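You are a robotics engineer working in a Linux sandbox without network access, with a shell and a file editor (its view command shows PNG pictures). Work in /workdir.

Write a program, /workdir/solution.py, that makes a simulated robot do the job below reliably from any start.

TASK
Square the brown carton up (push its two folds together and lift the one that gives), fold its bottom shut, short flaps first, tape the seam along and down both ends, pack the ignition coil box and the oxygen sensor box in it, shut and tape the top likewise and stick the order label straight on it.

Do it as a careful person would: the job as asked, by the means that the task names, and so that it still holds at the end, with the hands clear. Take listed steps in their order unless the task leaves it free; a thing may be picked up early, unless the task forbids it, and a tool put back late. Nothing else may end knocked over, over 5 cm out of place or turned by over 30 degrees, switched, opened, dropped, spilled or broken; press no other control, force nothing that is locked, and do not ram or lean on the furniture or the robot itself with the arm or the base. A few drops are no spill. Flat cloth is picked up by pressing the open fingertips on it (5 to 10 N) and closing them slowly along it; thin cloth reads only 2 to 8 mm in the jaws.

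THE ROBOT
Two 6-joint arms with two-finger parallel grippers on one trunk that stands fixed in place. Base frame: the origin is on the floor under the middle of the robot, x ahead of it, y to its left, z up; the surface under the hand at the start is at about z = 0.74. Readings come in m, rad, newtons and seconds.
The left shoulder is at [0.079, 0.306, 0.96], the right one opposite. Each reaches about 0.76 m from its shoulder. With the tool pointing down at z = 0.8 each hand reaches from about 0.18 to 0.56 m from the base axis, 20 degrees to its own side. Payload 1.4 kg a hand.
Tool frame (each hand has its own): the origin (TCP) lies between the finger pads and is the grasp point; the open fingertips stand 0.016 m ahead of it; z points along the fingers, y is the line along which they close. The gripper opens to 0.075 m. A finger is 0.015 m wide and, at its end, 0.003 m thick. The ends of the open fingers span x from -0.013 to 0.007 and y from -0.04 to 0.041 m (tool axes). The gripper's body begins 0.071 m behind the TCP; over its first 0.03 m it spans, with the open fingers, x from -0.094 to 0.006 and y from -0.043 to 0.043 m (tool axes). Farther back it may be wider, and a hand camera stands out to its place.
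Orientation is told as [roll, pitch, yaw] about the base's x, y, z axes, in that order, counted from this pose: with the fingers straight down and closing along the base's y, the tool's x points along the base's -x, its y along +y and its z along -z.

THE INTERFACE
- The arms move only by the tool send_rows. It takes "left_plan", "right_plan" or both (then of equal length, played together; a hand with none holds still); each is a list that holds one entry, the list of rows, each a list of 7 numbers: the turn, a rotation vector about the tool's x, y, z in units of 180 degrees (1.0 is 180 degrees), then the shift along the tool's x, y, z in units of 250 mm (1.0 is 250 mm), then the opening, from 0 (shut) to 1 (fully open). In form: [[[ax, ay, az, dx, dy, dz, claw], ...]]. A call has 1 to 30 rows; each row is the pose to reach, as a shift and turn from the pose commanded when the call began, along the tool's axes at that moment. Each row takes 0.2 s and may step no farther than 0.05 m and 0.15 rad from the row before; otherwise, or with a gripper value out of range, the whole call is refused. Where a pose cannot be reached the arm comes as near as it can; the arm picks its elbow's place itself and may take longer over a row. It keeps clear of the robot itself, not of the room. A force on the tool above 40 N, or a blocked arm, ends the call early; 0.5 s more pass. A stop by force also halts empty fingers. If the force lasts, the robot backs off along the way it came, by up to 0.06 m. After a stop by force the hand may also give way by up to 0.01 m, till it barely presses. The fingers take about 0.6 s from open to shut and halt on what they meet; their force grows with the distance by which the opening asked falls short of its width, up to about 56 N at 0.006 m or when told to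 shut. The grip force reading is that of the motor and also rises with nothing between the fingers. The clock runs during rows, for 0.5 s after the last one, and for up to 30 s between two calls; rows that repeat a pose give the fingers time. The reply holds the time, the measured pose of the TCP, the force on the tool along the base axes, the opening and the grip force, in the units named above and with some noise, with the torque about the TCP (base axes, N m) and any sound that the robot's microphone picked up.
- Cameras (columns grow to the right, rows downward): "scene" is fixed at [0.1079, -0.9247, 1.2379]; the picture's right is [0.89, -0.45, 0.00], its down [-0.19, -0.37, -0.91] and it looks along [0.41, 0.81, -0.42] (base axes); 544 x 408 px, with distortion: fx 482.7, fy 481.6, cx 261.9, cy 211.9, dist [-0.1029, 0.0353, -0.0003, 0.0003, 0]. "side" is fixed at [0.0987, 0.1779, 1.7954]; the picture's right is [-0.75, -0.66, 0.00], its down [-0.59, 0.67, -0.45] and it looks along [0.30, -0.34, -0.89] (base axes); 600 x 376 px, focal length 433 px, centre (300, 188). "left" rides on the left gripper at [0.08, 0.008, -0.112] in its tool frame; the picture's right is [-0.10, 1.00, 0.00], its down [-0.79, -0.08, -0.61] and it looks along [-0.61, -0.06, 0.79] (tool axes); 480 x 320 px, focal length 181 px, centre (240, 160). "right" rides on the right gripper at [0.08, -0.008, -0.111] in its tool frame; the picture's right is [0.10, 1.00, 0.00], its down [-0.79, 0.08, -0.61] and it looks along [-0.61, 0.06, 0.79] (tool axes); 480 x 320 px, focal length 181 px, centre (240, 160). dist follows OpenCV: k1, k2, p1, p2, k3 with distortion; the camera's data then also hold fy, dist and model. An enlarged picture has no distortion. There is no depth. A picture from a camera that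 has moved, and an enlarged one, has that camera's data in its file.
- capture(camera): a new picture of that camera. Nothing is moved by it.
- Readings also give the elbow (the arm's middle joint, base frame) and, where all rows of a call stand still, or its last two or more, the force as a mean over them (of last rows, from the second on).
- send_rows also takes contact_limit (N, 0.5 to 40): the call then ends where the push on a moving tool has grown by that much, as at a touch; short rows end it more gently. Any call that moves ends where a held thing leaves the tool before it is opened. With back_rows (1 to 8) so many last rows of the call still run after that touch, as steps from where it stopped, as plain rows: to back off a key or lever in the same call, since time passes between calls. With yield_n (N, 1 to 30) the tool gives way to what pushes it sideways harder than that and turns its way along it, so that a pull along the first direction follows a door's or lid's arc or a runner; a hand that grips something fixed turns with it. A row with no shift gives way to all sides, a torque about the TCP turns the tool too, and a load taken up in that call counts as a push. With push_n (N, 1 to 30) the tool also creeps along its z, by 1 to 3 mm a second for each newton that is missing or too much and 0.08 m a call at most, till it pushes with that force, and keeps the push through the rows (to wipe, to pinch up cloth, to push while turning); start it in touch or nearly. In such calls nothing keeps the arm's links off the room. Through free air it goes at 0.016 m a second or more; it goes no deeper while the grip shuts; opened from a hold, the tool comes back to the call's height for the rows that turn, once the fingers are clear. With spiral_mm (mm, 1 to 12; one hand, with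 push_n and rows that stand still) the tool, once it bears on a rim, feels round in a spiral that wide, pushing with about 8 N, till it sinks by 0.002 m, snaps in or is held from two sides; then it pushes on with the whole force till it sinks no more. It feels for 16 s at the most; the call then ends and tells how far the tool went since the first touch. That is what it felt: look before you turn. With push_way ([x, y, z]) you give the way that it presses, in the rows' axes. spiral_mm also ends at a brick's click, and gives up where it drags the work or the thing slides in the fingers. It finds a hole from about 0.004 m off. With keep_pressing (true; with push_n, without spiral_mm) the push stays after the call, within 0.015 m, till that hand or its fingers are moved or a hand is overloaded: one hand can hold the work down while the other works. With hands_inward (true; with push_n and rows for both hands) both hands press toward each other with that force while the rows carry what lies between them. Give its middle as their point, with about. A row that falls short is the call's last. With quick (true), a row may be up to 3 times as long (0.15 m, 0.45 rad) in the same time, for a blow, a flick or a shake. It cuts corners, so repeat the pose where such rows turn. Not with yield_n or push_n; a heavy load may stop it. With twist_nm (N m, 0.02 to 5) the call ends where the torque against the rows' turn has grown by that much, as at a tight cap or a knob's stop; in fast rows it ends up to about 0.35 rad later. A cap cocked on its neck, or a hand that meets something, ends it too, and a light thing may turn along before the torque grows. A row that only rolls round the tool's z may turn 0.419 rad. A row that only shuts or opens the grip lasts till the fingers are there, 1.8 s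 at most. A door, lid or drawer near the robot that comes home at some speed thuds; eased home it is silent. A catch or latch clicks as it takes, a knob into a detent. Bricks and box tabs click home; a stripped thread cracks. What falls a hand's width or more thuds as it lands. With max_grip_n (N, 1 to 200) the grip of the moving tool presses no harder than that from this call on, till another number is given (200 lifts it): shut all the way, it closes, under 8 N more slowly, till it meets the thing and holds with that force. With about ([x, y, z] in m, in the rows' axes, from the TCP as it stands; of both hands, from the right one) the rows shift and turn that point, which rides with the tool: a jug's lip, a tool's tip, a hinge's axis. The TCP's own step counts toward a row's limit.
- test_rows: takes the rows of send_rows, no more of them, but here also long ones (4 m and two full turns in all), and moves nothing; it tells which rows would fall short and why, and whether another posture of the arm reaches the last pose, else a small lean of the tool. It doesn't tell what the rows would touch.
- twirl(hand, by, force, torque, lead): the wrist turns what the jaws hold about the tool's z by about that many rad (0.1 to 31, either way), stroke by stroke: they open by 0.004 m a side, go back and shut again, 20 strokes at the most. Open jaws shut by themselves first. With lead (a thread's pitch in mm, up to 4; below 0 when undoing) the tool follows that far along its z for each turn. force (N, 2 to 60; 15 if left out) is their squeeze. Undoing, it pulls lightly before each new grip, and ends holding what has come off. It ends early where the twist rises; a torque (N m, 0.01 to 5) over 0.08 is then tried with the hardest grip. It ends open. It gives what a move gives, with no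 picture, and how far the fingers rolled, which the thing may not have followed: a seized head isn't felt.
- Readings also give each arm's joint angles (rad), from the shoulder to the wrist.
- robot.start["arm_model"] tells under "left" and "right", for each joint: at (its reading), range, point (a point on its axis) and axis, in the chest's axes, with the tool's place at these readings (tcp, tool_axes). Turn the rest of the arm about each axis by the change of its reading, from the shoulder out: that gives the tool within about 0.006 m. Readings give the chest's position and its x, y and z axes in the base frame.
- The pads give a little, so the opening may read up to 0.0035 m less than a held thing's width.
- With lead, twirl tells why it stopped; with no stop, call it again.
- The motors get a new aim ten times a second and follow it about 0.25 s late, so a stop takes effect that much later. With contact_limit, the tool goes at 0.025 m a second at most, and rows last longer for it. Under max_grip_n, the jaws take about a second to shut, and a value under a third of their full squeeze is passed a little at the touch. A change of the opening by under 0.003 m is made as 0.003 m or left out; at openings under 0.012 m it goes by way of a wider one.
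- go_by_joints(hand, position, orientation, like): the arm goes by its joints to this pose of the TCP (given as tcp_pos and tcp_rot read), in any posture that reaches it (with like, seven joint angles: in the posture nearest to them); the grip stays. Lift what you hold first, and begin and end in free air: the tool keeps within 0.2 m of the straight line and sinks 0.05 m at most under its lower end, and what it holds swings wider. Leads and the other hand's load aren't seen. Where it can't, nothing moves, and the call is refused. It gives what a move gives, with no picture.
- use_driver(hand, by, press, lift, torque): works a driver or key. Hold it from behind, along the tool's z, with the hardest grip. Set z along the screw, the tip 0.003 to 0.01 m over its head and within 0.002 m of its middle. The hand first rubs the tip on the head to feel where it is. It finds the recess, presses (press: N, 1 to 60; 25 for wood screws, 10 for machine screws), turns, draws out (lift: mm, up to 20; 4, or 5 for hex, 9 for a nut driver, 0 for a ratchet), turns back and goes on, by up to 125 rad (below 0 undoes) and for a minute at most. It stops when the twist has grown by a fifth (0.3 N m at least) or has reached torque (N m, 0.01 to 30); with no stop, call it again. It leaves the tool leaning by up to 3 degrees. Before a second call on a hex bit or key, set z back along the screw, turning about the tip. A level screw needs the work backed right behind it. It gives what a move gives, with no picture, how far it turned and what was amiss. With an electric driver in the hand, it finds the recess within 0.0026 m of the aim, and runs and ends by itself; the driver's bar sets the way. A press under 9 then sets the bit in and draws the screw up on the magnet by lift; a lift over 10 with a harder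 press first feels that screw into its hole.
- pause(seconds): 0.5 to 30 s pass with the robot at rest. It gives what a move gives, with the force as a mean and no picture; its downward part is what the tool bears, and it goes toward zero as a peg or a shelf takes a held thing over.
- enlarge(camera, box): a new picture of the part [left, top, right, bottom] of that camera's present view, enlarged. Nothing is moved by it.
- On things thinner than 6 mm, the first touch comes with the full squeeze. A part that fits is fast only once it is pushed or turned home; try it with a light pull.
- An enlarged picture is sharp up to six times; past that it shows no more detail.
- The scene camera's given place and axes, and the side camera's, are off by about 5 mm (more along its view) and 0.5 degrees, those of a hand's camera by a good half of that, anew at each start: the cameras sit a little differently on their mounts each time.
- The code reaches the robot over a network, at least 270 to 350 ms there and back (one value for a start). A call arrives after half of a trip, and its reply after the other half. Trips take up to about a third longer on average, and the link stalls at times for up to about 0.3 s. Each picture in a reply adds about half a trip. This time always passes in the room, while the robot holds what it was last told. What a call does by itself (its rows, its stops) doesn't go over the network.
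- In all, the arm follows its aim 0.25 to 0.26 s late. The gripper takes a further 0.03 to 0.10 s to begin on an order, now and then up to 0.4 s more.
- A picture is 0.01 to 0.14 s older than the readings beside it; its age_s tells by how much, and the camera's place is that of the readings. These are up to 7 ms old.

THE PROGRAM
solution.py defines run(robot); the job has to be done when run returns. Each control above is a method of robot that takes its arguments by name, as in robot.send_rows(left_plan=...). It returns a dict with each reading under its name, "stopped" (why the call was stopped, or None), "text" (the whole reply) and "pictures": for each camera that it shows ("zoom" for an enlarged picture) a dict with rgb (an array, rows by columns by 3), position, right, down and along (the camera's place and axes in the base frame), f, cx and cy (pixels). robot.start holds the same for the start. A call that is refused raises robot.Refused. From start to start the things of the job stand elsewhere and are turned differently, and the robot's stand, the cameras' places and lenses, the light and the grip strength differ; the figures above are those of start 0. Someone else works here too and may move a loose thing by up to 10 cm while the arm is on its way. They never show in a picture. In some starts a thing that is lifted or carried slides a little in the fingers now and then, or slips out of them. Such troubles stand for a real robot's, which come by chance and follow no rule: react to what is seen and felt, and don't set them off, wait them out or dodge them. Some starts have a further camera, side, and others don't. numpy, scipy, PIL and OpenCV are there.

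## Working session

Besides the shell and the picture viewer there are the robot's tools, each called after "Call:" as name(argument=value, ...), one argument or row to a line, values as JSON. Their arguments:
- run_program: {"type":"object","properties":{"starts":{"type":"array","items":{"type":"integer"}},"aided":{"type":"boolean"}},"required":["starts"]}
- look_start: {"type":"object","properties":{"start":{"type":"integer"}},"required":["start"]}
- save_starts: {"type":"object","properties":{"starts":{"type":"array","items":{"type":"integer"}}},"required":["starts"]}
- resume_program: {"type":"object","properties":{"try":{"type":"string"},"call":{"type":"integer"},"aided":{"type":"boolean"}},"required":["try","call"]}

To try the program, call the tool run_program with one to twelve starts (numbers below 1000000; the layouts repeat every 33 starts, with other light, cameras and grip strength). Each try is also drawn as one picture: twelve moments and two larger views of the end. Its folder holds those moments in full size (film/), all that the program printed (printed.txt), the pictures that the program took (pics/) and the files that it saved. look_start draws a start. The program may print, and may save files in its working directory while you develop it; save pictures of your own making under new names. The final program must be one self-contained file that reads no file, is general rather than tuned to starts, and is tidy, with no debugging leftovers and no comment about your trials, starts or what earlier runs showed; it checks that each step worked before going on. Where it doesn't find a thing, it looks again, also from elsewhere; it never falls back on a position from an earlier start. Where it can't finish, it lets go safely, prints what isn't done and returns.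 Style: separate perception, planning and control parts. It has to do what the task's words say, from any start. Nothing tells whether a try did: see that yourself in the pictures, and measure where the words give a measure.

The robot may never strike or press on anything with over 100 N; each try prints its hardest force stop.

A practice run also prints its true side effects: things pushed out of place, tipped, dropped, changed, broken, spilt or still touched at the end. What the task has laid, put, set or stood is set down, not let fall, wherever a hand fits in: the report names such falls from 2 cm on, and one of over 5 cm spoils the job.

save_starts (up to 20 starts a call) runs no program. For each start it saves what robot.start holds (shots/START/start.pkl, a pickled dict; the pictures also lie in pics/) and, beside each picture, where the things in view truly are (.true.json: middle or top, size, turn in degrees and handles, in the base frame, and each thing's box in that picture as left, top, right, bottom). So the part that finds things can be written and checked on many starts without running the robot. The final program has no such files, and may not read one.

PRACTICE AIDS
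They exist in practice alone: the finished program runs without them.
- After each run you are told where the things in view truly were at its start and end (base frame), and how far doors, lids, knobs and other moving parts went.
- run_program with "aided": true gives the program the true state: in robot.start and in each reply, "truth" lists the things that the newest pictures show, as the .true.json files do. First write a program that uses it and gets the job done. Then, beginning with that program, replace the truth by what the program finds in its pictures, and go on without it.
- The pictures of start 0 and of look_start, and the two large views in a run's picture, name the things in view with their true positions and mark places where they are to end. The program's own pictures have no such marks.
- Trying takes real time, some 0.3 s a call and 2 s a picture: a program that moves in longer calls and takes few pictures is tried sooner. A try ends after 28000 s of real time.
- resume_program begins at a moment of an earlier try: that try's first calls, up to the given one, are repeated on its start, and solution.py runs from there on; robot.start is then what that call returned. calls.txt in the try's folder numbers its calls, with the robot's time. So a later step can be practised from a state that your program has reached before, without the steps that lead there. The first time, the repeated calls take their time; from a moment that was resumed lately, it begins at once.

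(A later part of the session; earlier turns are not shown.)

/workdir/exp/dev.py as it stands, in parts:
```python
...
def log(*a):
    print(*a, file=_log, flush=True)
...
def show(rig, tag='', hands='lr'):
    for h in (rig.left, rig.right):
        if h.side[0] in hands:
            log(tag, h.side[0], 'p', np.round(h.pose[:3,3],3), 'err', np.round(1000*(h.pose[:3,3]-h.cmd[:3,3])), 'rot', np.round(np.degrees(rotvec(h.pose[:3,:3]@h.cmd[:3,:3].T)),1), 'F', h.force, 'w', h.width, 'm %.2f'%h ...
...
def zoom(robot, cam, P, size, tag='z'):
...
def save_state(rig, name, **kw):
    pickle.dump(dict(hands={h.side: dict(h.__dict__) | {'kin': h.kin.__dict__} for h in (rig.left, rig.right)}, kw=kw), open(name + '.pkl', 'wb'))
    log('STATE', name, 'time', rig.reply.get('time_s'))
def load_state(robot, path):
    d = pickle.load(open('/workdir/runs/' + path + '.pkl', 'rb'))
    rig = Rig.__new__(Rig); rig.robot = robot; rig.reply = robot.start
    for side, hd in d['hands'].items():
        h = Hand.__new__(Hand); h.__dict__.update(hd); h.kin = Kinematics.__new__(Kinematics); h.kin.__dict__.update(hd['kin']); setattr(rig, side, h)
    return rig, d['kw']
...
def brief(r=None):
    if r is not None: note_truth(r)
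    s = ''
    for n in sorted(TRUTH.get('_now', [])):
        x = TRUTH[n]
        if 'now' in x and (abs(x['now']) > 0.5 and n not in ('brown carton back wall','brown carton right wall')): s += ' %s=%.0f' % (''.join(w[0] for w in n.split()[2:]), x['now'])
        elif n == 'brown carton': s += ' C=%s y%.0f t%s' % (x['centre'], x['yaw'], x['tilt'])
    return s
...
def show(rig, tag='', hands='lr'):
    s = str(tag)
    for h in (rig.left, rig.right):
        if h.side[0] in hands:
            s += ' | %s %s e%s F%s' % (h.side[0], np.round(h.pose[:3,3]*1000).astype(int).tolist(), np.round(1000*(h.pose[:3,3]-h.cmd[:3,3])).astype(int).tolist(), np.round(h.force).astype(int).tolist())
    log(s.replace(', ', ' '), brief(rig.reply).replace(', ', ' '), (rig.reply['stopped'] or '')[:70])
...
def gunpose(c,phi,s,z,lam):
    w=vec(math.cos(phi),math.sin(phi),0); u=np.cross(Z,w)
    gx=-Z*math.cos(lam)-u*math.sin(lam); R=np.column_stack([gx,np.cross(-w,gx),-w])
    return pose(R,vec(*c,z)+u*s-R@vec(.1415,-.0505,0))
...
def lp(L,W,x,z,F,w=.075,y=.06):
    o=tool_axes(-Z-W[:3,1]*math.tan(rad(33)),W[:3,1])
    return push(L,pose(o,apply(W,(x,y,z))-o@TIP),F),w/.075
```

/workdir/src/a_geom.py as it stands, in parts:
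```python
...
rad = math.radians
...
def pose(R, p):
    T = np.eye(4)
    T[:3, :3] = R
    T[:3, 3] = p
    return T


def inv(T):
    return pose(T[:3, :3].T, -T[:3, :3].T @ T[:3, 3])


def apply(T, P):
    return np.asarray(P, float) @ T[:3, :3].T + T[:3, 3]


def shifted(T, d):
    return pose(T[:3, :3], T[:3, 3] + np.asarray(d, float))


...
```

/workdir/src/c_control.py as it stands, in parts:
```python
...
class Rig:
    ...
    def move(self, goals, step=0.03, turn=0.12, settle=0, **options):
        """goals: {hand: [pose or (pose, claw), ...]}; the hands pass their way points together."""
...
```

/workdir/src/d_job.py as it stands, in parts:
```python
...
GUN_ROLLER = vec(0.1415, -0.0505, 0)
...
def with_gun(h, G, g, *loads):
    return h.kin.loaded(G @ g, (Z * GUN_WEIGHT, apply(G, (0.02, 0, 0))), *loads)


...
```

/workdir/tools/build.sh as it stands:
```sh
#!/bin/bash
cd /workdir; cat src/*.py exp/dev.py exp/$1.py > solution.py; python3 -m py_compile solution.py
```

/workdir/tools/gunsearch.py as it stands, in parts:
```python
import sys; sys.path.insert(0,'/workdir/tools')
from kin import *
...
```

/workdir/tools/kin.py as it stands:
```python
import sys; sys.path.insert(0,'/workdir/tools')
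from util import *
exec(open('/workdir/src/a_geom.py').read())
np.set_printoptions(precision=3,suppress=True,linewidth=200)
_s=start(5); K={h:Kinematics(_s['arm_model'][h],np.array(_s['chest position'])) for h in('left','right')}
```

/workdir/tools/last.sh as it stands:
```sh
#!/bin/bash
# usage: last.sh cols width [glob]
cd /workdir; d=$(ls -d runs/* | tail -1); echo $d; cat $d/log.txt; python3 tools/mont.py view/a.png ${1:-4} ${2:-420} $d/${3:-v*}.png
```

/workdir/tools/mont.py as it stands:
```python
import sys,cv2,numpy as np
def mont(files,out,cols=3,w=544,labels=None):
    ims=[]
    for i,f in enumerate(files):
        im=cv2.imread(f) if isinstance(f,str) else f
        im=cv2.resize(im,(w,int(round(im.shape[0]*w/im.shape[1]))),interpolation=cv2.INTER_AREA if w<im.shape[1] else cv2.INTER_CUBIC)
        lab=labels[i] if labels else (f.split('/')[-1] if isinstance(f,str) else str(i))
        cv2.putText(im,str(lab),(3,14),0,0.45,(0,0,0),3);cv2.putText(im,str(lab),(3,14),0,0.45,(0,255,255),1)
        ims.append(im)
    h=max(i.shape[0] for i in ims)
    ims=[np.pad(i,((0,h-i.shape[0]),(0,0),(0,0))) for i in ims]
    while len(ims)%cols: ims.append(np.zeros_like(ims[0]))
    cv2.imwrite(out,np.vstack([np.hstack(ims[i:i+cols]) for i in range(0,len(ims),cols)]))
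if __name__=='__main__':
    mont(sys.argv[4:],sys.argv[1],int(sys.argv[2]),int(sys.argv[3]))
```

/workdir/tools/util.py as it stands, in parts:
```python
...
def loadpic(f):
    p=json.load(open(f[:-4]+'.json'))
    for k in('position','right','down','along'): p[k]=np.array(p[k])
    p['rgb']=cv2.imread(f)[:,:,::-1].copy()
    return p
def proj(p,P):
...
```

View /workdir/view/a.png

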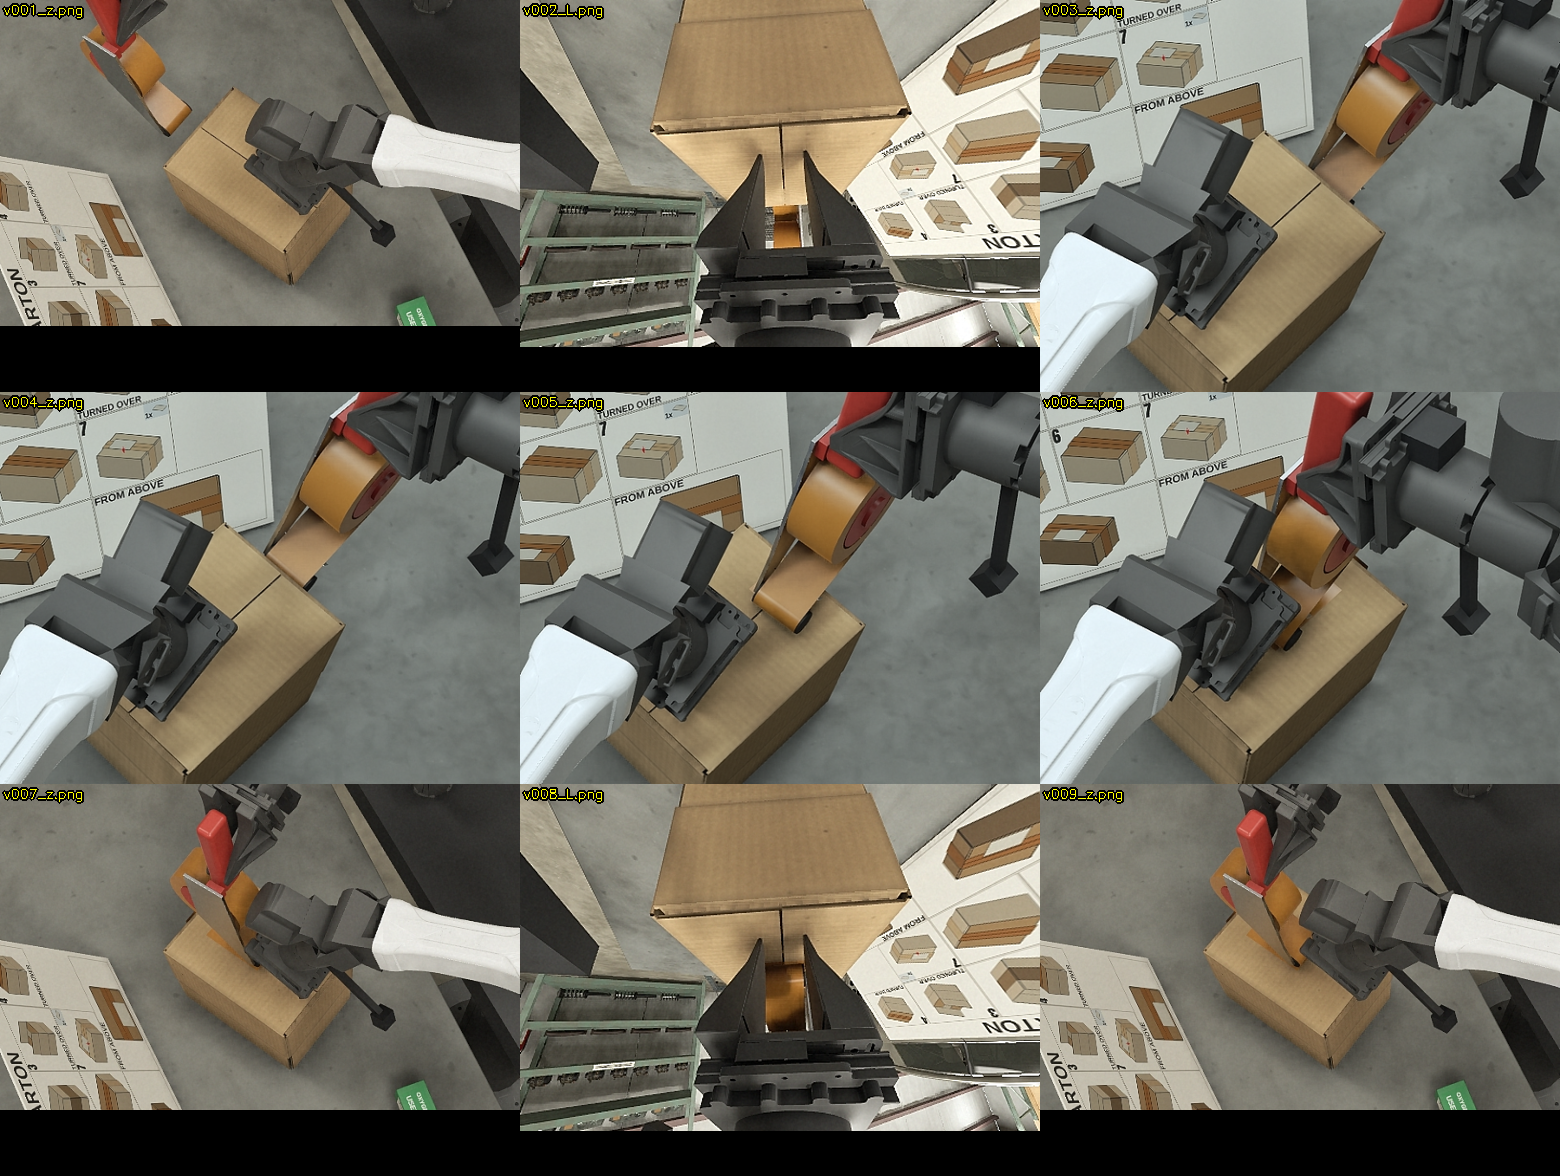

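```bash
cd /workdir && python3 -c "
import cv2,numpy as np
a=cv2.imread('runs/042_start13/v009_z.png'); b=cv2.imread('runs/042_start13/v006_z.png');c=cv2.imread('runs/042_start13/v005_z.png')
print(a.shape,b.shape)
def crop(a,x0,y0,x1,y1,w):
    h,W=a.shape[:2]; s=W/520
    return cv2.resize(a[int(y0*s):int(y1*s),int(x0*s):int(x1*s)],(w,w),interpolation=cv2.INTER_CUBIC)
cv2.imwrite('view/a.png',np.hstack([crop(a,140,80,290,230,500),crop(c,180,100,360,280,500),crop(b,180,100,360,280,500)]))
"; ls runs/042_start13; cat runs/042_start13/printed.txt | head -30; ls runs/042_start13/film
```

```text
(376, 600, 3) (410, 544, 3)
calls.txt
film
film.png
half.pkl
log.txt
pics
printed.txt
rec.pkl
solution.py
v001_z.json
v001_z.png
v002_L.json
v002_L.png
v003_z.json
v003_z.png
v004_z.json
v004_z.png
v005_z.json
v005_z.png
v006_z.json
v006_z.png
v007_z.json
v007_z.png
v008_L.json
v008_L.png
v009_z.json
v009_z.png
00_216s.png
01_229s.png
02_242s.png
03_242s.png
04_259s.png
05_279s.png
06_294s.png
07_311s.png
08_328s.png
09_328s.png
10_331s.png
11_348s.png
```

View /workdir/view/a.png

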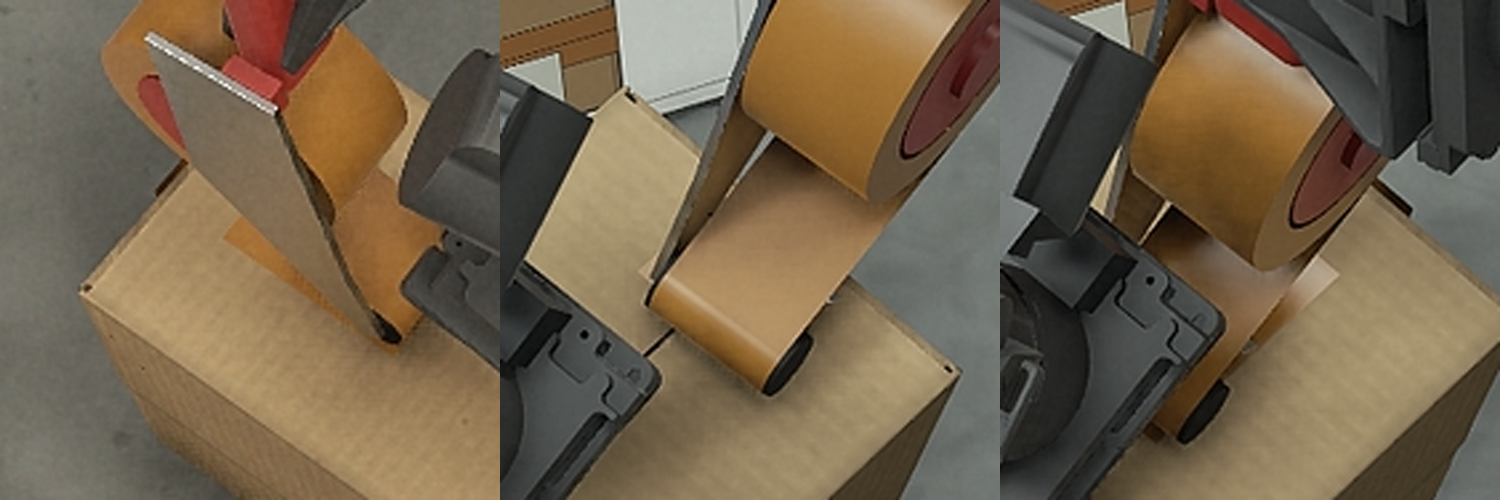

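```bash
cd /workdir && cat > exp/e17.py <<'E'
def run(robot):
    rig,kw=load_state(robot,'042_start13/half'); L,R=rig.left,rig.right; g,W=kw['g'],kw['W']
    look=lambda y=0: zoom(robot,'scene',apply(W,(0,y,0)),0.3)
    side=lambda: zoom(robot,'side',apply(W,(0,0,0.02)),0.3)
    phi=math.atan2(W[1,0],W[0,0]); ey=W[:3,1]
    def T(s,z,lam,fu=0,fz=0):
        G=gunpose(W[:2,3],phi,s,z,rad(lam)); F=ey*fu+Z*fz
        return shifted(with_gun(R,G,g,(F,apply(G,GUN_ROLLER))),F*.0004)
    def go(*ws,**k):
        rig.move({R:[T(*w) for w in ws]},step=.008,turn=.06,**k); G=R.pose@inv(g)
        u=inv(W)[:3,:3]@G[:3,0]
        log(ws[-1],'roller',np.round(1000*apply(inv(W),apply(G,GUN_ROLLER))),'lean %.0f'%math.degrees(math.atan2(-u[1],-u[2])),R.force,brief(rig.reply))
    rig.move({L:[lp(L,W,-.005,.008,0*Z,.03),lp(L,W,-.005,.06,0*Z,.03,.09),lp(L,W,-.03,.1,0*Z,.03,.2)]},step=.015); show(rig,'off','l'); side()
    go((-.01,.931,5,1,-4)); go((.0,.931,5,0,-2)); go((.01,.931,5,0,-1)); go((.02,.931,5,0,0)); side()
    go((.02,.936,5)); go((.02,.941,5)); go((.02,.946,5)); side()
    go((.04,.946,5)); side()
    go((.04,.931,5,0,-4)); side()
    go((.06,.931,5,0,-4)); 
    go((.06,.945,5)); go((.06,.96,5)); side(); go((.06,.98,5)); side(); go((.06,1.0,5)); side(); go((.06,1.03,5)); side()
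    go((.06,1.03,30)); side();  go((.12,1.03,30)); side()
E
tools/build.sh e17; python3 tools/dry.py 13 042_start13/half
```

```text
call ['111']
dry ok 29 calls 34 s
```

Call:
resume_program(
  try="042_start13",
  call=111,
  aided=true,
)

```text
start 13: the program ran to its end; ended at 380 s after 30 calls; force stops 0; side effects: wj gun is still touched; picture: runs/043_start13/film.png
truly, at the start (base frame, m): brown carton middle [0.407, -0.147, 0.742], turned -106.0 degrees; ignition coil box middle [0.535, 0.071, 0.762], turned -91.0 degrees; brown carton inside top [0.364, -0.134, 0.818], turned -106.0 degrees; oxygen sensor box middle [0.316, 0.153, 0.76], turned 83.0 degrees; order label middle [0.425, 0.237, 0.815], turned -83.0 degrees; brown carton front bottom flap middle [0.322, -0.122, 0.742], turned to 0.0 degrees (shut 90.0, open 0.0); brown carton left bottom flap middle [0.334, -0.094, 0.748], turned to 0.0 degrees (shut 90.0, open 0.0); brown carton left wall middle [0.416, -0.118, 0.748], turned to 2.0 degrees (shut 90.0, open 0.0); brown carton back wall middle [0.365, -0.291, 0.751], turned to 178.0 degrees (shut 90.0, open 0.0); brown carton back bottom flap middle [0.28, -0.266, 0.751], turned to 0.0 degrees (shut 90.0, open 0.0); brown carton front top flap middle [0.492, -0.172, 0.742], turned to 0.0 degrees (shut 90.0, open 0.0); brown carton left top flap middle [0.497, -0.142, 0.748], turned to 0.0 degrees (shut 90.0, open 0.0); brown carton back top flap middle [0.45, -0.316, 0.751], turned to 0.0 degrees (shut 90.0, open 0.0); label feeder middle [0.458, 0.241, 0.777], turned -83.0 degrees; red tape gun middle [0.473, -0.476, 0.769], turned -15.0 degrees; leaflet middle [0.723, -0.099, 0.873], turned -89.0 degrees
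truly, at the end (base frame, m): brown carton middle [0.362, -0.173, 0.866], turned -64.0 degrees; ignition coil box middle [0.319, 0.307, 0.762], turned -92.0 degrees; brown carton inside top [0.431, -0.139, 0.911], turned -64.0 degrees; oxygen sensor box middle [0.316, 0.153, 0.76], turned 83.0 degrees; order label middle [0.425, 0.237, 0.815], turned -83.0 degrees; red tape gun middle [0.388, -0.063, 1.184], turned -64.0 degrees; brown carton left bottom flap middle [0.4, -0.078, 0.913], turned to 90.0 degrees (shut 90.0, open 0.0); brown carton left wall middle [0.383, -0.043, 0.866], turned to 89.7 degrees (shut 90.0, open 0.0); brown carton front bottom flap middle [0.396, -0.156, 0.917], turned to 90.3 degrees (shut 90.0, open 0.0); brown carton back bottom flap middle [0.466, -0.122, 0.917], turned to 90.3 degrees (shut 90.0, open 0.0); brown carton left top flap middle [0.384, -0.044, 0.782], turned to 1.0 degrees (shut 90.0, open 0.0); brown carton back wall middle [0.5, -0.105, 0.866], turned to 90.3 degrees (shut 90.0, open 0.0); brown carton right bottom flap middle [0.461, -0.201, 0.913], turned to 90.0 degrees (shut 90.0, open 0.0); brown carton front top flap middle [0.362, -0.173, 0.778], turned to 0.0 degrees (shut 90.0, open 0.0); brown carton back top flap middle [0.499, -0.106, 0.778], turned to 1.8 degrees (shut 90.0, open 0.0); label feeder middle [0.458, 0.241, 0.777], turned -83.0 degrees
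truly, parts that move: brown carton front bottom flap turns from 90 (shut) to 0 (open) degrees: 0 at the start, 0 to 90.3 on the way, 90.3 at the end; brown carton left bottom flap turns from 90 (shut) to 0 (open) degrees: 0 at the start, 0 to 90 on the way, 90 at the end; brown carton left wall turns from 90 (shut) to 0 (open) degrees: 2 at the start, 2 to 89.7 on the way, 89.7 at the end; brown carton back wall turns from 90 (shut) to 0 (open) degrees: 178 at the start, 90.3 to 178 on the way, 90.3 at the end; brown carton back bottom flap turns from 90 (shut) to 0 (open) degrees: 0 at the start, 0 to 90.3 on the way, 90.3 at the end; brown carton front top flap turns from 90 (shut) to 0 (open) degrees: 0 at the start, -0.2 to 0 on the way, 0 at the end; brown carton left top flap turns from 90 (shut) to 0 (open) degrees: 0 at the start, 0 to 1 on the way, 1 at the end; brown carton back top flap turns from 90 (shut) to 0 (open) degrees: 0 at the start, 0 to 2 on the way, 1.8 at the end
```

```bash
cd /workdir && tools/last.sh 3 520
```

```text
runs/043_start13
off | l [314 31 1031] e[2 -2 -1] F[1 -2 1]  C=[0.362 -0.173 0.866] y-64 t90 bbf=90 btf=2 fbf=90 lbf=90 ltf=1 lw=90 rbf=90 
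(-0.01, 0.931, 5, 1, -4) roller [ 1.  6. 16.] lean 3 [ 0.3 -0.7 -0.5]  C=[0.362, -0.173, 0.866] y-64 t90 bbf=90 btf=2 fbf=90 lbf=90 ltf=1 lw=90 rbf=90
(0.0, 0.931, 5, 0, -2) roller [ 4.  4. 17.] lean 5 [ 1.2 -0.1 -1. ]  C=[0.362, -0.173, 0.866] y-64 t90 bbf=90 btf=2 fbf=90 lbf=90 ltf=1 lw=90 rbf=90
(0.01, 0.931, 5, 0, -1) roller [ 5.  8. 18.] lean 5 [ 1.8 -0.8 -4.1]  C=[0.362, -0.173, 0.866] y-64 t90 bbf=90 btf=2 fbf=90 lbf=90 ltf=1 lw=90 rbf=90
(0.02, 0.931, 5, 0, 0) roller [ 6. 18. 19.] lean 6 [ 0.7 -0.7 -3.5]  C=[0.362, -0.173, 0.866] y-64 t90 bbf=90 btf=2 fbf=90 lbf=90 ltf=1 lw=90 rbf=90
(0.02, 0.936, 5) roller [ 4. 18. 19.] lean 6 [-0.1 -0.5 -5.6]  C=[0.362, -0.173, 0.866] y-64 t90 bbf=90 btf=2 fbf=90 lbf=90 ltf=1 lw=90 rbf=90
(0.02, 0.941, 5) roller [ 5. 18. 27.] lean 6 [-1.   0.  -6.2]  C=[0.362, -0.173, 0.866] y-64 t90 bbf=90 btf=2 fbf=90 lbf=90 ltf=1 lw=90 rbf=90
(0.02, 0.946, 5) roller [ 4. 18. 30.] lean 6 [-1.8 -0.9 -4.8]  C=[0.362, -0.173, 0.866] y-64 t90 bbf=90 btf=2 fbf=90 lbf=90 ltf=1 lw=90 rbf=90
(0.04, 0.946, 5) roller [ 5. 38. 31.] lean 6 [ 0.1 -0.1 -4.9]  C=[0.362, -0.173, 0.866] y-64 t90 bbf=90 btf=2 fbf=90 lbf=90 ltf=1 lw=90 rbf=90
   TEXT ['heard: rip']
(0.04, 0.931, 5, 0, -4) roller [ 1. 38. 17.] lean 6 [1.1 0.2 0.6]  C=[0.362, -0.173, 0.866] y-64 t90 bbf=90 btf=2 fbf=90 lbf=90 ltf=1 lw=90 rbf=90
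(0.06, 0.931, 5, 0, -4) roller [ 2. 54. 17.] lean 6 [ 0.4 -0.9 -1.6]  C=[0.362, -0.173, 0.866] y-64 t90 bbf=90 btf=2 fbf=90 lbf=90 ltf=1 lw=90 rbf=90
(0.06, 0.945, 5) roller [ 1. 58. 30.] lean 6 [-1.6 -0.7 -6.1]  C=[0.362, -0.173, 0.866] y-64 t90 bbf=90 btf=2 fbf=90 lbf=90 ltf=1 lw=90 rbf=90
(0.06, 0.96, 5) roller [ 5. 58. 50.] lean 5 [-1.  -0.2 -6.3]  C=[0.362, -0.173, 0.866] y-64 t90 bbf=90 btf=2 fbf=90 lbf=90 ltf=1 lw=90 rbf=90
(0.06, 0.98, 5) roller [ 4. 59. 69.] lean 5 [-1.6 -1.1 -4.7]  C=[0.362, -0.173, 0.866] y-64 t90 bbf=90 btf=2 fbf=90 lbf=90 ltf=1 lw=90 rbf=90
(0.06, 1.0, 5) roller [ 4. 59. 90.] lean 5 [-1.  -1.9 -6.7]  C=[0.362, -0.173, 0.866] y-64 t90 bbf=90 btf=2 fbf=90 lbf=90 ltf=1 lw=90 rbf=90
   TEXT ['heard: snap']
(0.06, 1.03, 5) roller [  5.  59. 119.] lean 5 [-0.8 -0.7 -6.1]  C=[0.362, -0.173, 0.866] y-64 t90 bbf=90 btf=2 fbf=90 lbf=90 ltf=1 lw=90 rbf=90
(0.06, 1.03, 30) roller [ -3.  58. 116.] lean 30 [-0.2 -1.  -5. ]  C=[0.362, -0.173, 0.866] y-64 t90 bbf=90 btf=2 fbf=90 lbf=90 ltf=1 lw=90 rbf=90
   TEXT ['right hand out of reach, approached as far as the arm can: row 4 (row 4: the arm would meet the other arm; short by 0.01 m and 0.0 rad)', 'the left forearm leant on something, up to 4 N']
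(0.12, 1.03, 30) roller [ -4.  61. 124.] lean 31 [ 0.9 -3.2 -4.7]  C=[0.362, -0.173, 0.866] y-64 t90 bbf=90 btf=2 fbf=90 lbf=90 ltf=1 lw=90 rbf=90
```

View /workdir/view/a.png

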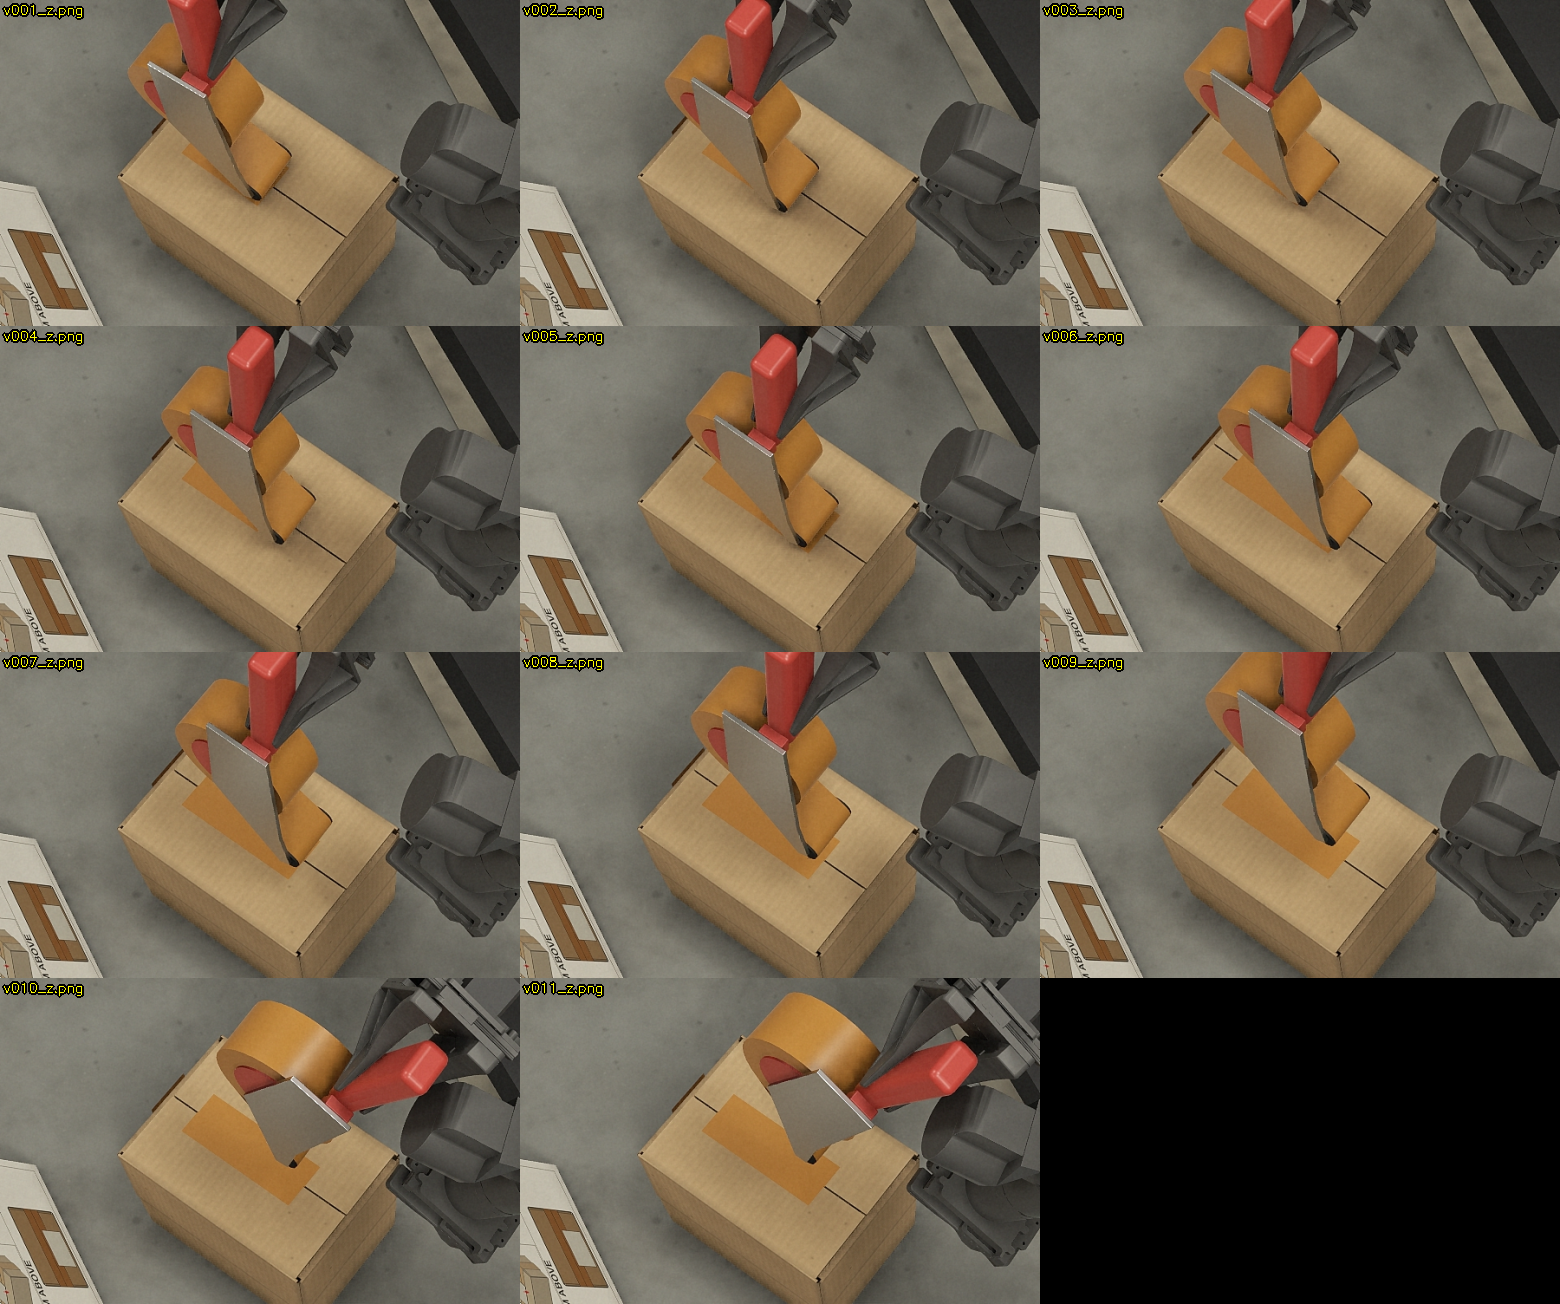

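```bash
cd /workdir && cat > tools/plan_view.py <<'E'
import sys; sys.path.insert(0,'/workdir/tools')
from util import *
def face(p,O,a,b,ra,rb,res=.0005,grid=.02):
    A=np.arange(*ra,res); B=np.arange(*rb,res)
    P=O+A[None,:,None]*a+B[:,None,None]*b
    u=proj(p,P).astype(np.float32)
    im=cv2.remap(p['rgb'][:,:,::-1],u[...,0],u[...,1],cv2.INTER_LINEAR).copy()
    for x in np.arange(np.ceil(ra[0]/grid),ra[1]/grid):
        i=int((x*grid-ra[0])/res); cv2.line(im,(i,0),(i,8),(255,255,255),1); cv2.putText(im,'%d'%round(x*grid*1000),(i-10,20),0,.3,(255,255,255))
    for x in np.arange(np.ceil(rb[0]/grid),rb[1]/grid):
        i=int((x*grid-rb[0])/res); cv2.line(im,(0,i),(8,i),(255,255,255),1); cv2.putText(im,'%d'%round(x*grid*1000),(10,i+3),0,.3,(255,255,255))
    return im
E
python3 -c "
import sys; sys.path.insert(0,'tools')
from plan_view import *
W=pickle.load(open('runs/042_start13/half.pkl','rb'))['kw']['W']
ims=[face(loadpic('runs/043_start13/v%03d_z.png'%i),W[:3,3]+[0,0,.002],W[:3,1],W[:3,0],(-.13,.13),(-.09,.09)) for i in (1,2,3,4,5,10)]
cv2.imwrite('view/a.png',np.vstack([np.hstack(ims[:3]),np.hstack(ims[3:])]))
"; cat tools/gunsearch.py
```

```text
import sys; sys.path.insert(0,'/workdir/tools')
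from kin import *
def beam(P): # distance from the plate
    return np.linalg.norm(np.maximum(0,np.array([P[0]-0.16,abs(P[1])-0.45,P[2]-0.86])))
def clear(k,T):
    q,m=k.ik(T); p,_=k.chain(q)
    c=min(beam(p[2])-.045,beam(p[3])-.05,beam(apply(T,(.085,0,-.123)))-.025,beam(apply(T,(-.09,0,-.06)))-.03)
    return m,c
def gunpose(c,phi,s,z,lam):
    w=vec(math.cos(phi),math.sin(phi),0); u=np.cross(Z,w)
    gx=-Z*math.cos(lam)-u*math.sin(lam); R=np.column_stack([gx,np.cross(-w,gx),-w])
    return pose(R,vec(*c,z)+u*s-R@vec(.1415,-.0505,0))
if __name__=='__main__':
  res=[]
  for h in('right','left'):
    for flip in(0,1):
      for t in (-30,-15,0,15,30,40):
        # tool in gun frame
        z=vec(math.sin(rad(t)),0,-math.cos(rad(t))); g=pose(tool_axes(z,X if flip else -X),(-.05,-.0125,0))
        for phi in range(-90,91,15):
          for c in ((.42,-.12),(.42,-.2),(.38,-.12),(.46,-.12),(.42,-.05)):
            M=[];C=[]
            for top in(.92,.855):
              for s,dz,lam in((-.117,-.055,-5),(-.117,.012,0),(0,.012,25),(.117,.012,55),(.117,-.055,58)):
                G=gunpose(c,rad(phi),s,top+dz,rad(lam)); m,cl=clear(K[h],G@g); M.append(m); C.append(min(cl,beam(apply(G,(-.15,-.0125,0)))-.02))
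            if min(M)>0.03 and min(C)>0.01: res.append((h,flip,t,phi,c,round(min(M),2),round(min(C),3)))
  import collections
  D=collections.defaultdict(list)
  for r in res: D[r[:3]+(r[4],)].append((r[3],r[5]))
  for k,v in D.items(): print(k,v)
```

View /workdir/view/a.png

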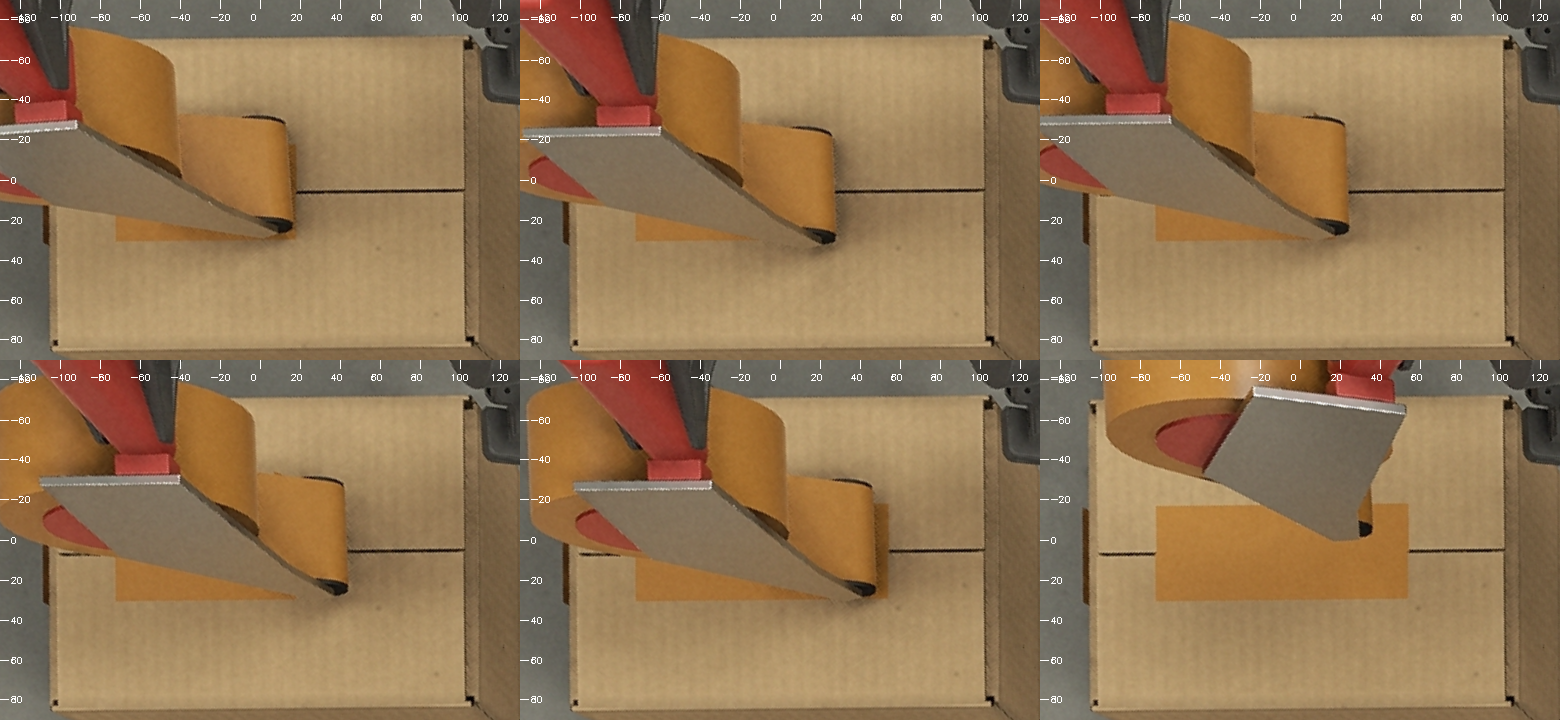

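```bash
cd /workdir
cat > exp/e18.py <<'E'
def run(robot):
    rig,kw=load_state(robot,'041_start13/shut'); L,R=rig.left,rig.right; g,W=kw['g'],kw['W']
    look=lambda y=0: zoom(robot,'scene',apply(W,(0,y,0)),0.3)
    side=lambda y=0: zoom(robot,'side',apply(W,(0,y,-0.02)),0.33)
    phi=math.atan2(W[1,0],W[0,0]); ey=W[:3,1]
    def T(s,z,lam,fu=0,fz=0):
        G=gunpose(W[:2,3],phi,s,z,rad(lam)); F=ey*fu+Z*fz
        return shifted(with_gun(R,G,g,(F,apply(G,GUN_ROLLER))),F*.0004)
    def go(*ws,**k):
        rig.move({R:[T(*w) for w in ws]},step=.008,turn=.06,**k); G=R.pose@inv(g)
        u=inv(W)[:3,:3]@G[:3,0]
        log(ws[-1],'roller',np.round(1000*apply(inv(W),apply(G,GUN_ROLLER))),'lean %.0f'%math.degrees(math.atan2(-u[1],-u[2])),R.force,brief(rig.reply)[:36])
    rig.move({L:[lp(L,W,-.005,.008,-16*Z,.03)]},step=.008); show(rig,'hold','l')
    go((-.14,.85,-3)); go((-.121,.85,-3,1)); go((-.121,.85,-3,2)); go((-.121,.85,-3,3))
    for z in (.86,.87,.88,.89,.90,.908): go((-.121,z,-3,3))
    go((-.125,.908,-3),(-.125,.935,0),(-.10,.937,3)); go((-.10,.931,3,0,-4))
    go((-.06,.931,5,0,-4)); go((-.01,.931,5,0,-4)); side()
    save_state(rig,'half',g=g,W=W)
    rig.move({L:[lp(L,W,-.005,.008,0*Z,.03),lp(L,W,-.005,.06,0*Z,.03,.09),lp(L,W,0,.1,0*Z,.03,.2),lp(L,W,.06,.03,0*Z,.03,.5)]},step=.02); show(rig,'off','l')
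    go((.05,.931,25,0,-4)); go((.095,.931,45,0,-4)); side()
    save_state(rig,'end',g=g,W=W)
    go((.095,.937,48),(.13,.937,54),(.13,.905,56)); side(.05)
    go((.119,.905,56)); go((.112,.9,56)); go((.108,.885,56)); side(.05); go((.104,.865,56)); side(.05); 
    go((.16,.87,56),(.2,.95,50)); side(.05); look()
E
tools/build.sh e18; python3 tools/dry.py 13 041_start13/shut
```

```text
call ['96']
dry ok 32 calls 57 s
```

Call:
resume_program(
  try="041_start13",
  call=96,
  aided=true,
)

```text
start 13: the program ran to its end; ended at 383 s after 34 calls; force stops 0; side effects: wj gun is still touched; picture: runs/044_start13/film.png
truly, at the start (base frame, m): brown carton middle [0.407, -0.147, 0.742], turned -106.0 degrees; ignition coil box middle [0.535, 0.071, 0.762], turned -91.0 degrees; brown carton inside top [0.364, -0.134, 0.818], turned -106.0 degrees; oxygen sensor box middle [0.316, 0.153, 0.76], turned 83.0 degrees; order label middle [0.425, 0.237, 0.815], turned -83.0 degrees; brown carton front bottom flap middle [0.322, -0.122, 0.742], turned to 0.0 degrees (shut 90.0, open 0.0); brown carton left bottom flap middle [0.334, -0.094, 0.748], turned to 0.0 degrees (shut 90.0, open 0.0); brown carton left wall middle [0.416, -0.118, 0.748], turned to 2.0 degrees (shut 90.0, open 0.0); brown carton back wall middle [0.365, -0.291, 0.751], turned to 178.0 degrees (shut 90.0, open 0.0); brown carton back bottom flap middle [0.28, -0.266, 0.751], turned to 0.0 degrees (shut 90.0, open 0.0); brown carton front top flap middle [0.492, -0.172, 0.742], turned to 0.0 degrees (shut 90.0, open 0.0); brown carton left top flap middle [0.497, -0.142, 0.748], turned to 0.0 degrees (shut 90.0, open 0.0); brown carton back top flap middle [0.45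, -0.316, 0.751], turned to 0.0 degrees (shut 90.0, open 0.0); label feeder middle [0.458, 0.241, 0.777], turned -83.0 degrees; red tape gun middle [0.473, -0.476, 0.769], turned -15.0 degrees; leaflet middle [0.723, -0.099, 0.873], turned -89.0 degrees
truly, at the end (base frame, m): brown carton middle [0.369, -0.19, 0.866], turned -63.0 degrees; ignition coil box middle [0.319, 0.307, 0.762], turned -92.0 degrees; brown carton inside top [0.438, -0.155, 0.911], turned -63.0 degrees; oxygen sensor box middle [0.316, 0.153, 0.76], turned 83.0 degrees; order label middle [0.425, 0.237, 0.815], turned -83.0 degrees; red tape gun middle [0.318, 0.109, 1.069], turned -62.0 degrees; label feeder middle [0.458, 0.241, 0.777], turned -83.0 degrees; brown carton left wall middle [0.389, -0.06, 0.866], turned to 89.7 degrees (shut 90.0, open 0.0); brown carton left bottom flap middle [0.407, -0.094, 0.913], turned to 90.0 degrees (shut 90.0, open 0.0); brown carton back bottom flap middle [0.473, -0.138, 0.917], turned to 90.3 degrees (shut 90.0, open 0.0); brown carton front bottom flap middle [0.403, -0.172, 0.917], turned to 90.3 degrees (shut 90.0, open 0.0); brown carton left top flap middle [0.39, -0.06, 0.782], turned to 0.9 degrees (shut 90.0, open 0.0); brown carton back wall middle [0.507, -0.12, 0.866], turned to 90.3 degrees (shut 90.0, open 0.0); brown carton right bottom flap middle [0.469, -0.216, 0.913], turned to 90.0 degrees (shut 90.0, open 0.0)
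truly, parts that move: brown carton front bottom flap turns from 90 (shut) to 0 (open) degrees: 0 at the start, 0 to 90.3 on the way, 90.3 at the end; brown carton left bottom flap turns from 90 (shut) to 0 (open) degrees: 0 at the start, 0 to 90 on the way, 90 at the end; brown carton left wall turns from 90 (shut) to 0 (open) degrees: 2 at the start, 2 to 89.7 on the way, 89.7 at the end; brown carton back wall turns from 90 (shut) to 0 (open) degrees: 178 at the start, 90.3 to 178 on the way, 90.3 at the end; brown carton back bottom flap turns from 90 (shut) to 0 (open) degrees: 0 at the start, 0 to 90.3 on the way, 90.3 at the end; brown carton front top flap turns from 90 (shut) to 0 (open) degrees: 0 at the start, -0.2 to 0 on the way, 0 at the end; brown carton left top flap turns from 90 (shut) to 0 (open) degrees: 0 at the start, 0 to 1 on the way, 0.9 at the end; brown carton back top flap turns from 90 (shut) to 0 (open) degrees: 0 at the start, 0 to 2 on the way, 1.4 at the end
```

```bash
cd /workdir && tools/last.sh 3 520
```

```text
runs/044_start13
hold | l [393 -82 940] e[36 -47 82] F[-1 0 18]  C=[0.362 -0.173 0.866] y-64 t90 bbf=90 btf=2 fbf=90 lbf=90 ltf=1 lw=90 rbf=90 
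(-0.14, 0.85, -3) roller [   3. -144.  -64.] lean -2 [ 1.8 -0.9 -3.7]  C=[0.362, -0.173, 0.866] y-64 t90 b
(-0.121, 0.85, -3, 1) roller [   5. -125.  -62.] lean -2 [ 2.4 -1.9 -3.1]  C=[0.362, -0.173, 0.866] y-64 t90 b
(-0.121, 0.85, -3, 2) roller [   5. -124.  -62.] lean -2 [ 2.8 -2.3 -3.7]  C=[0.362, -0.173, 0.866] y-64 t90 b
(-0.121, 0.85, -3, 3) roller [   4. -123.  -62.] lean -3 [ 2.2 -4.1 -3.8]  C=[0.362, -0.173, 0.866] y-64 t90 b
(-0.121, 0.86, -3, 3) roller [   4. -123.  -58.] lean -2 [ 1.2 -2.2 -6.3]  C=[0.362, -0.173, 0.866] y-64 t90 b
(-0.121, 0.87, -3, 3) roller [   3. -123.  -48.] lean -2 [-0.3 -1.7 -6.6]  C=[0.362, -0.173, 0.866] y-64 t90 b
(-0.121, 0.88, -3, 3) roller [   3. -123.  -39.] lean -2 [ 1.3 -1.7 -5.7]  C=[0.362, -0.173, 0.866] y-64 t90 b
(-0.121, 0.89, -3, 3) roller [   3. -123.  -30.] lean -3 [ 1.3 -2.3 -5.3]  C=[0.362, -0.173, 0.866] y-64 t90 b
(-0.121, 0.9, -3, 3) roller [   2. -123.  -20.] lean -3 [ 1.3 -1.4 -6.1]  C=[0.362, -0.173, 0.866] y-64 t90 b
(-0.121, 0.908, -3, 3) roller [   2. -123.  -11.] lean -3 [ 1.  -1.6 -4.5]  C=[0.362, -0.173, 0.866] y-64 t90 b
(-0.1, 0.937, 3) roller [   6. -102.   27.] lean 4 [ 0.  -0.9 -5. ]  C=[0.362, -0.173, 0.866] y-64 t90 b
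   TEXT ['heard: rip']
(-0.1, 0.931, 3, 0, -4) roller [  -1. -101.   15.] lean 3 [ 2.1 -0.1  0.1]  C=[0.362, -0.173, 0.866] y-64 t90 b
   TEXT ['heard: rip']
(-0.06, 0.931, 5, 0, -4) roller [  2. -66.  16.] lean 6 [ 1.2 -0.9  1.2]  C=[0.362, -0.173, 0.866] y-64 t90 b
   TEXT ['heard: rip']
(-0.01, 0.931, 5, 0, -4) roller [  4. -19.  16.] lean 7 [ 1.  -0.6  1.1]  C=[0.362, -0.173, 0.866] y-64 t90 b
STATE half time 348.4
off | l [261 342 961] e[0 1 0] F[0 -2 0]  C=[0.362 -0.173 0.866] y-64 t90 bbf=90 btf=2 fbf=90 lbf=90 lw=90 rbf=90 
   TEXT ['heard: rip, rip, rip']
(0.05, 0.931, 25, 0, -4) roller [ 0. 46. 17.] lean 25 [-1.1 -1.8 -0.7]  C=[0.362, -0.173, 0.866] y-64 t90 b
   TEXT ['heard: rip, rip']
(0.095, 0.931, 45, 0, -4) roller [-2. 88. 16.] lean 46 [-1.2 -2.4 -0.9]  C=[0.362, -0.173, 0.866] y-64 t90 b
STATE end time 365.4
(0.13, 0.905, 56) roller [  4. 130.  -5.] lean 56 [ 0.7  0.7 -3.9]  C=[0.362, -0.173, 0.866] y-64 t90 b
(0.119, 0.905, 56) roller [  1. 122. -12.] lean 56 [ 0.1  4.3 -3.1]  C=[0.362, -0.174, 0.866] y-64 t90 b
(0.112, 0.9, 56) roller [  0. 116. -17.] lean 56 [ 0.   2.2 -4. ]  C=[0.365, -0.181, 0.866] y-63 t90 b
(0.108, 0.885, 56) roller [  2. 111. -28.] lean 56 [-0.5  1.2 -3. ]  C=[0.367, -0.185, 0.866] y-63 t90 b
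(0.104, 0.865, 56) roller [  1. 107. -46.] lean 55 [-1.6 -1.6 -3.2]  C=[0.369, -0.189, 0.866] y-63 t90 b
   TEXT ['heard: snap']
(0.2, 0.95, 50) roller [  2. 195.  29.] lean 52 [-0.1 -1.2 -5.6]  C=[0.369, -0.19, 0.866] y-63 t90 bb
```

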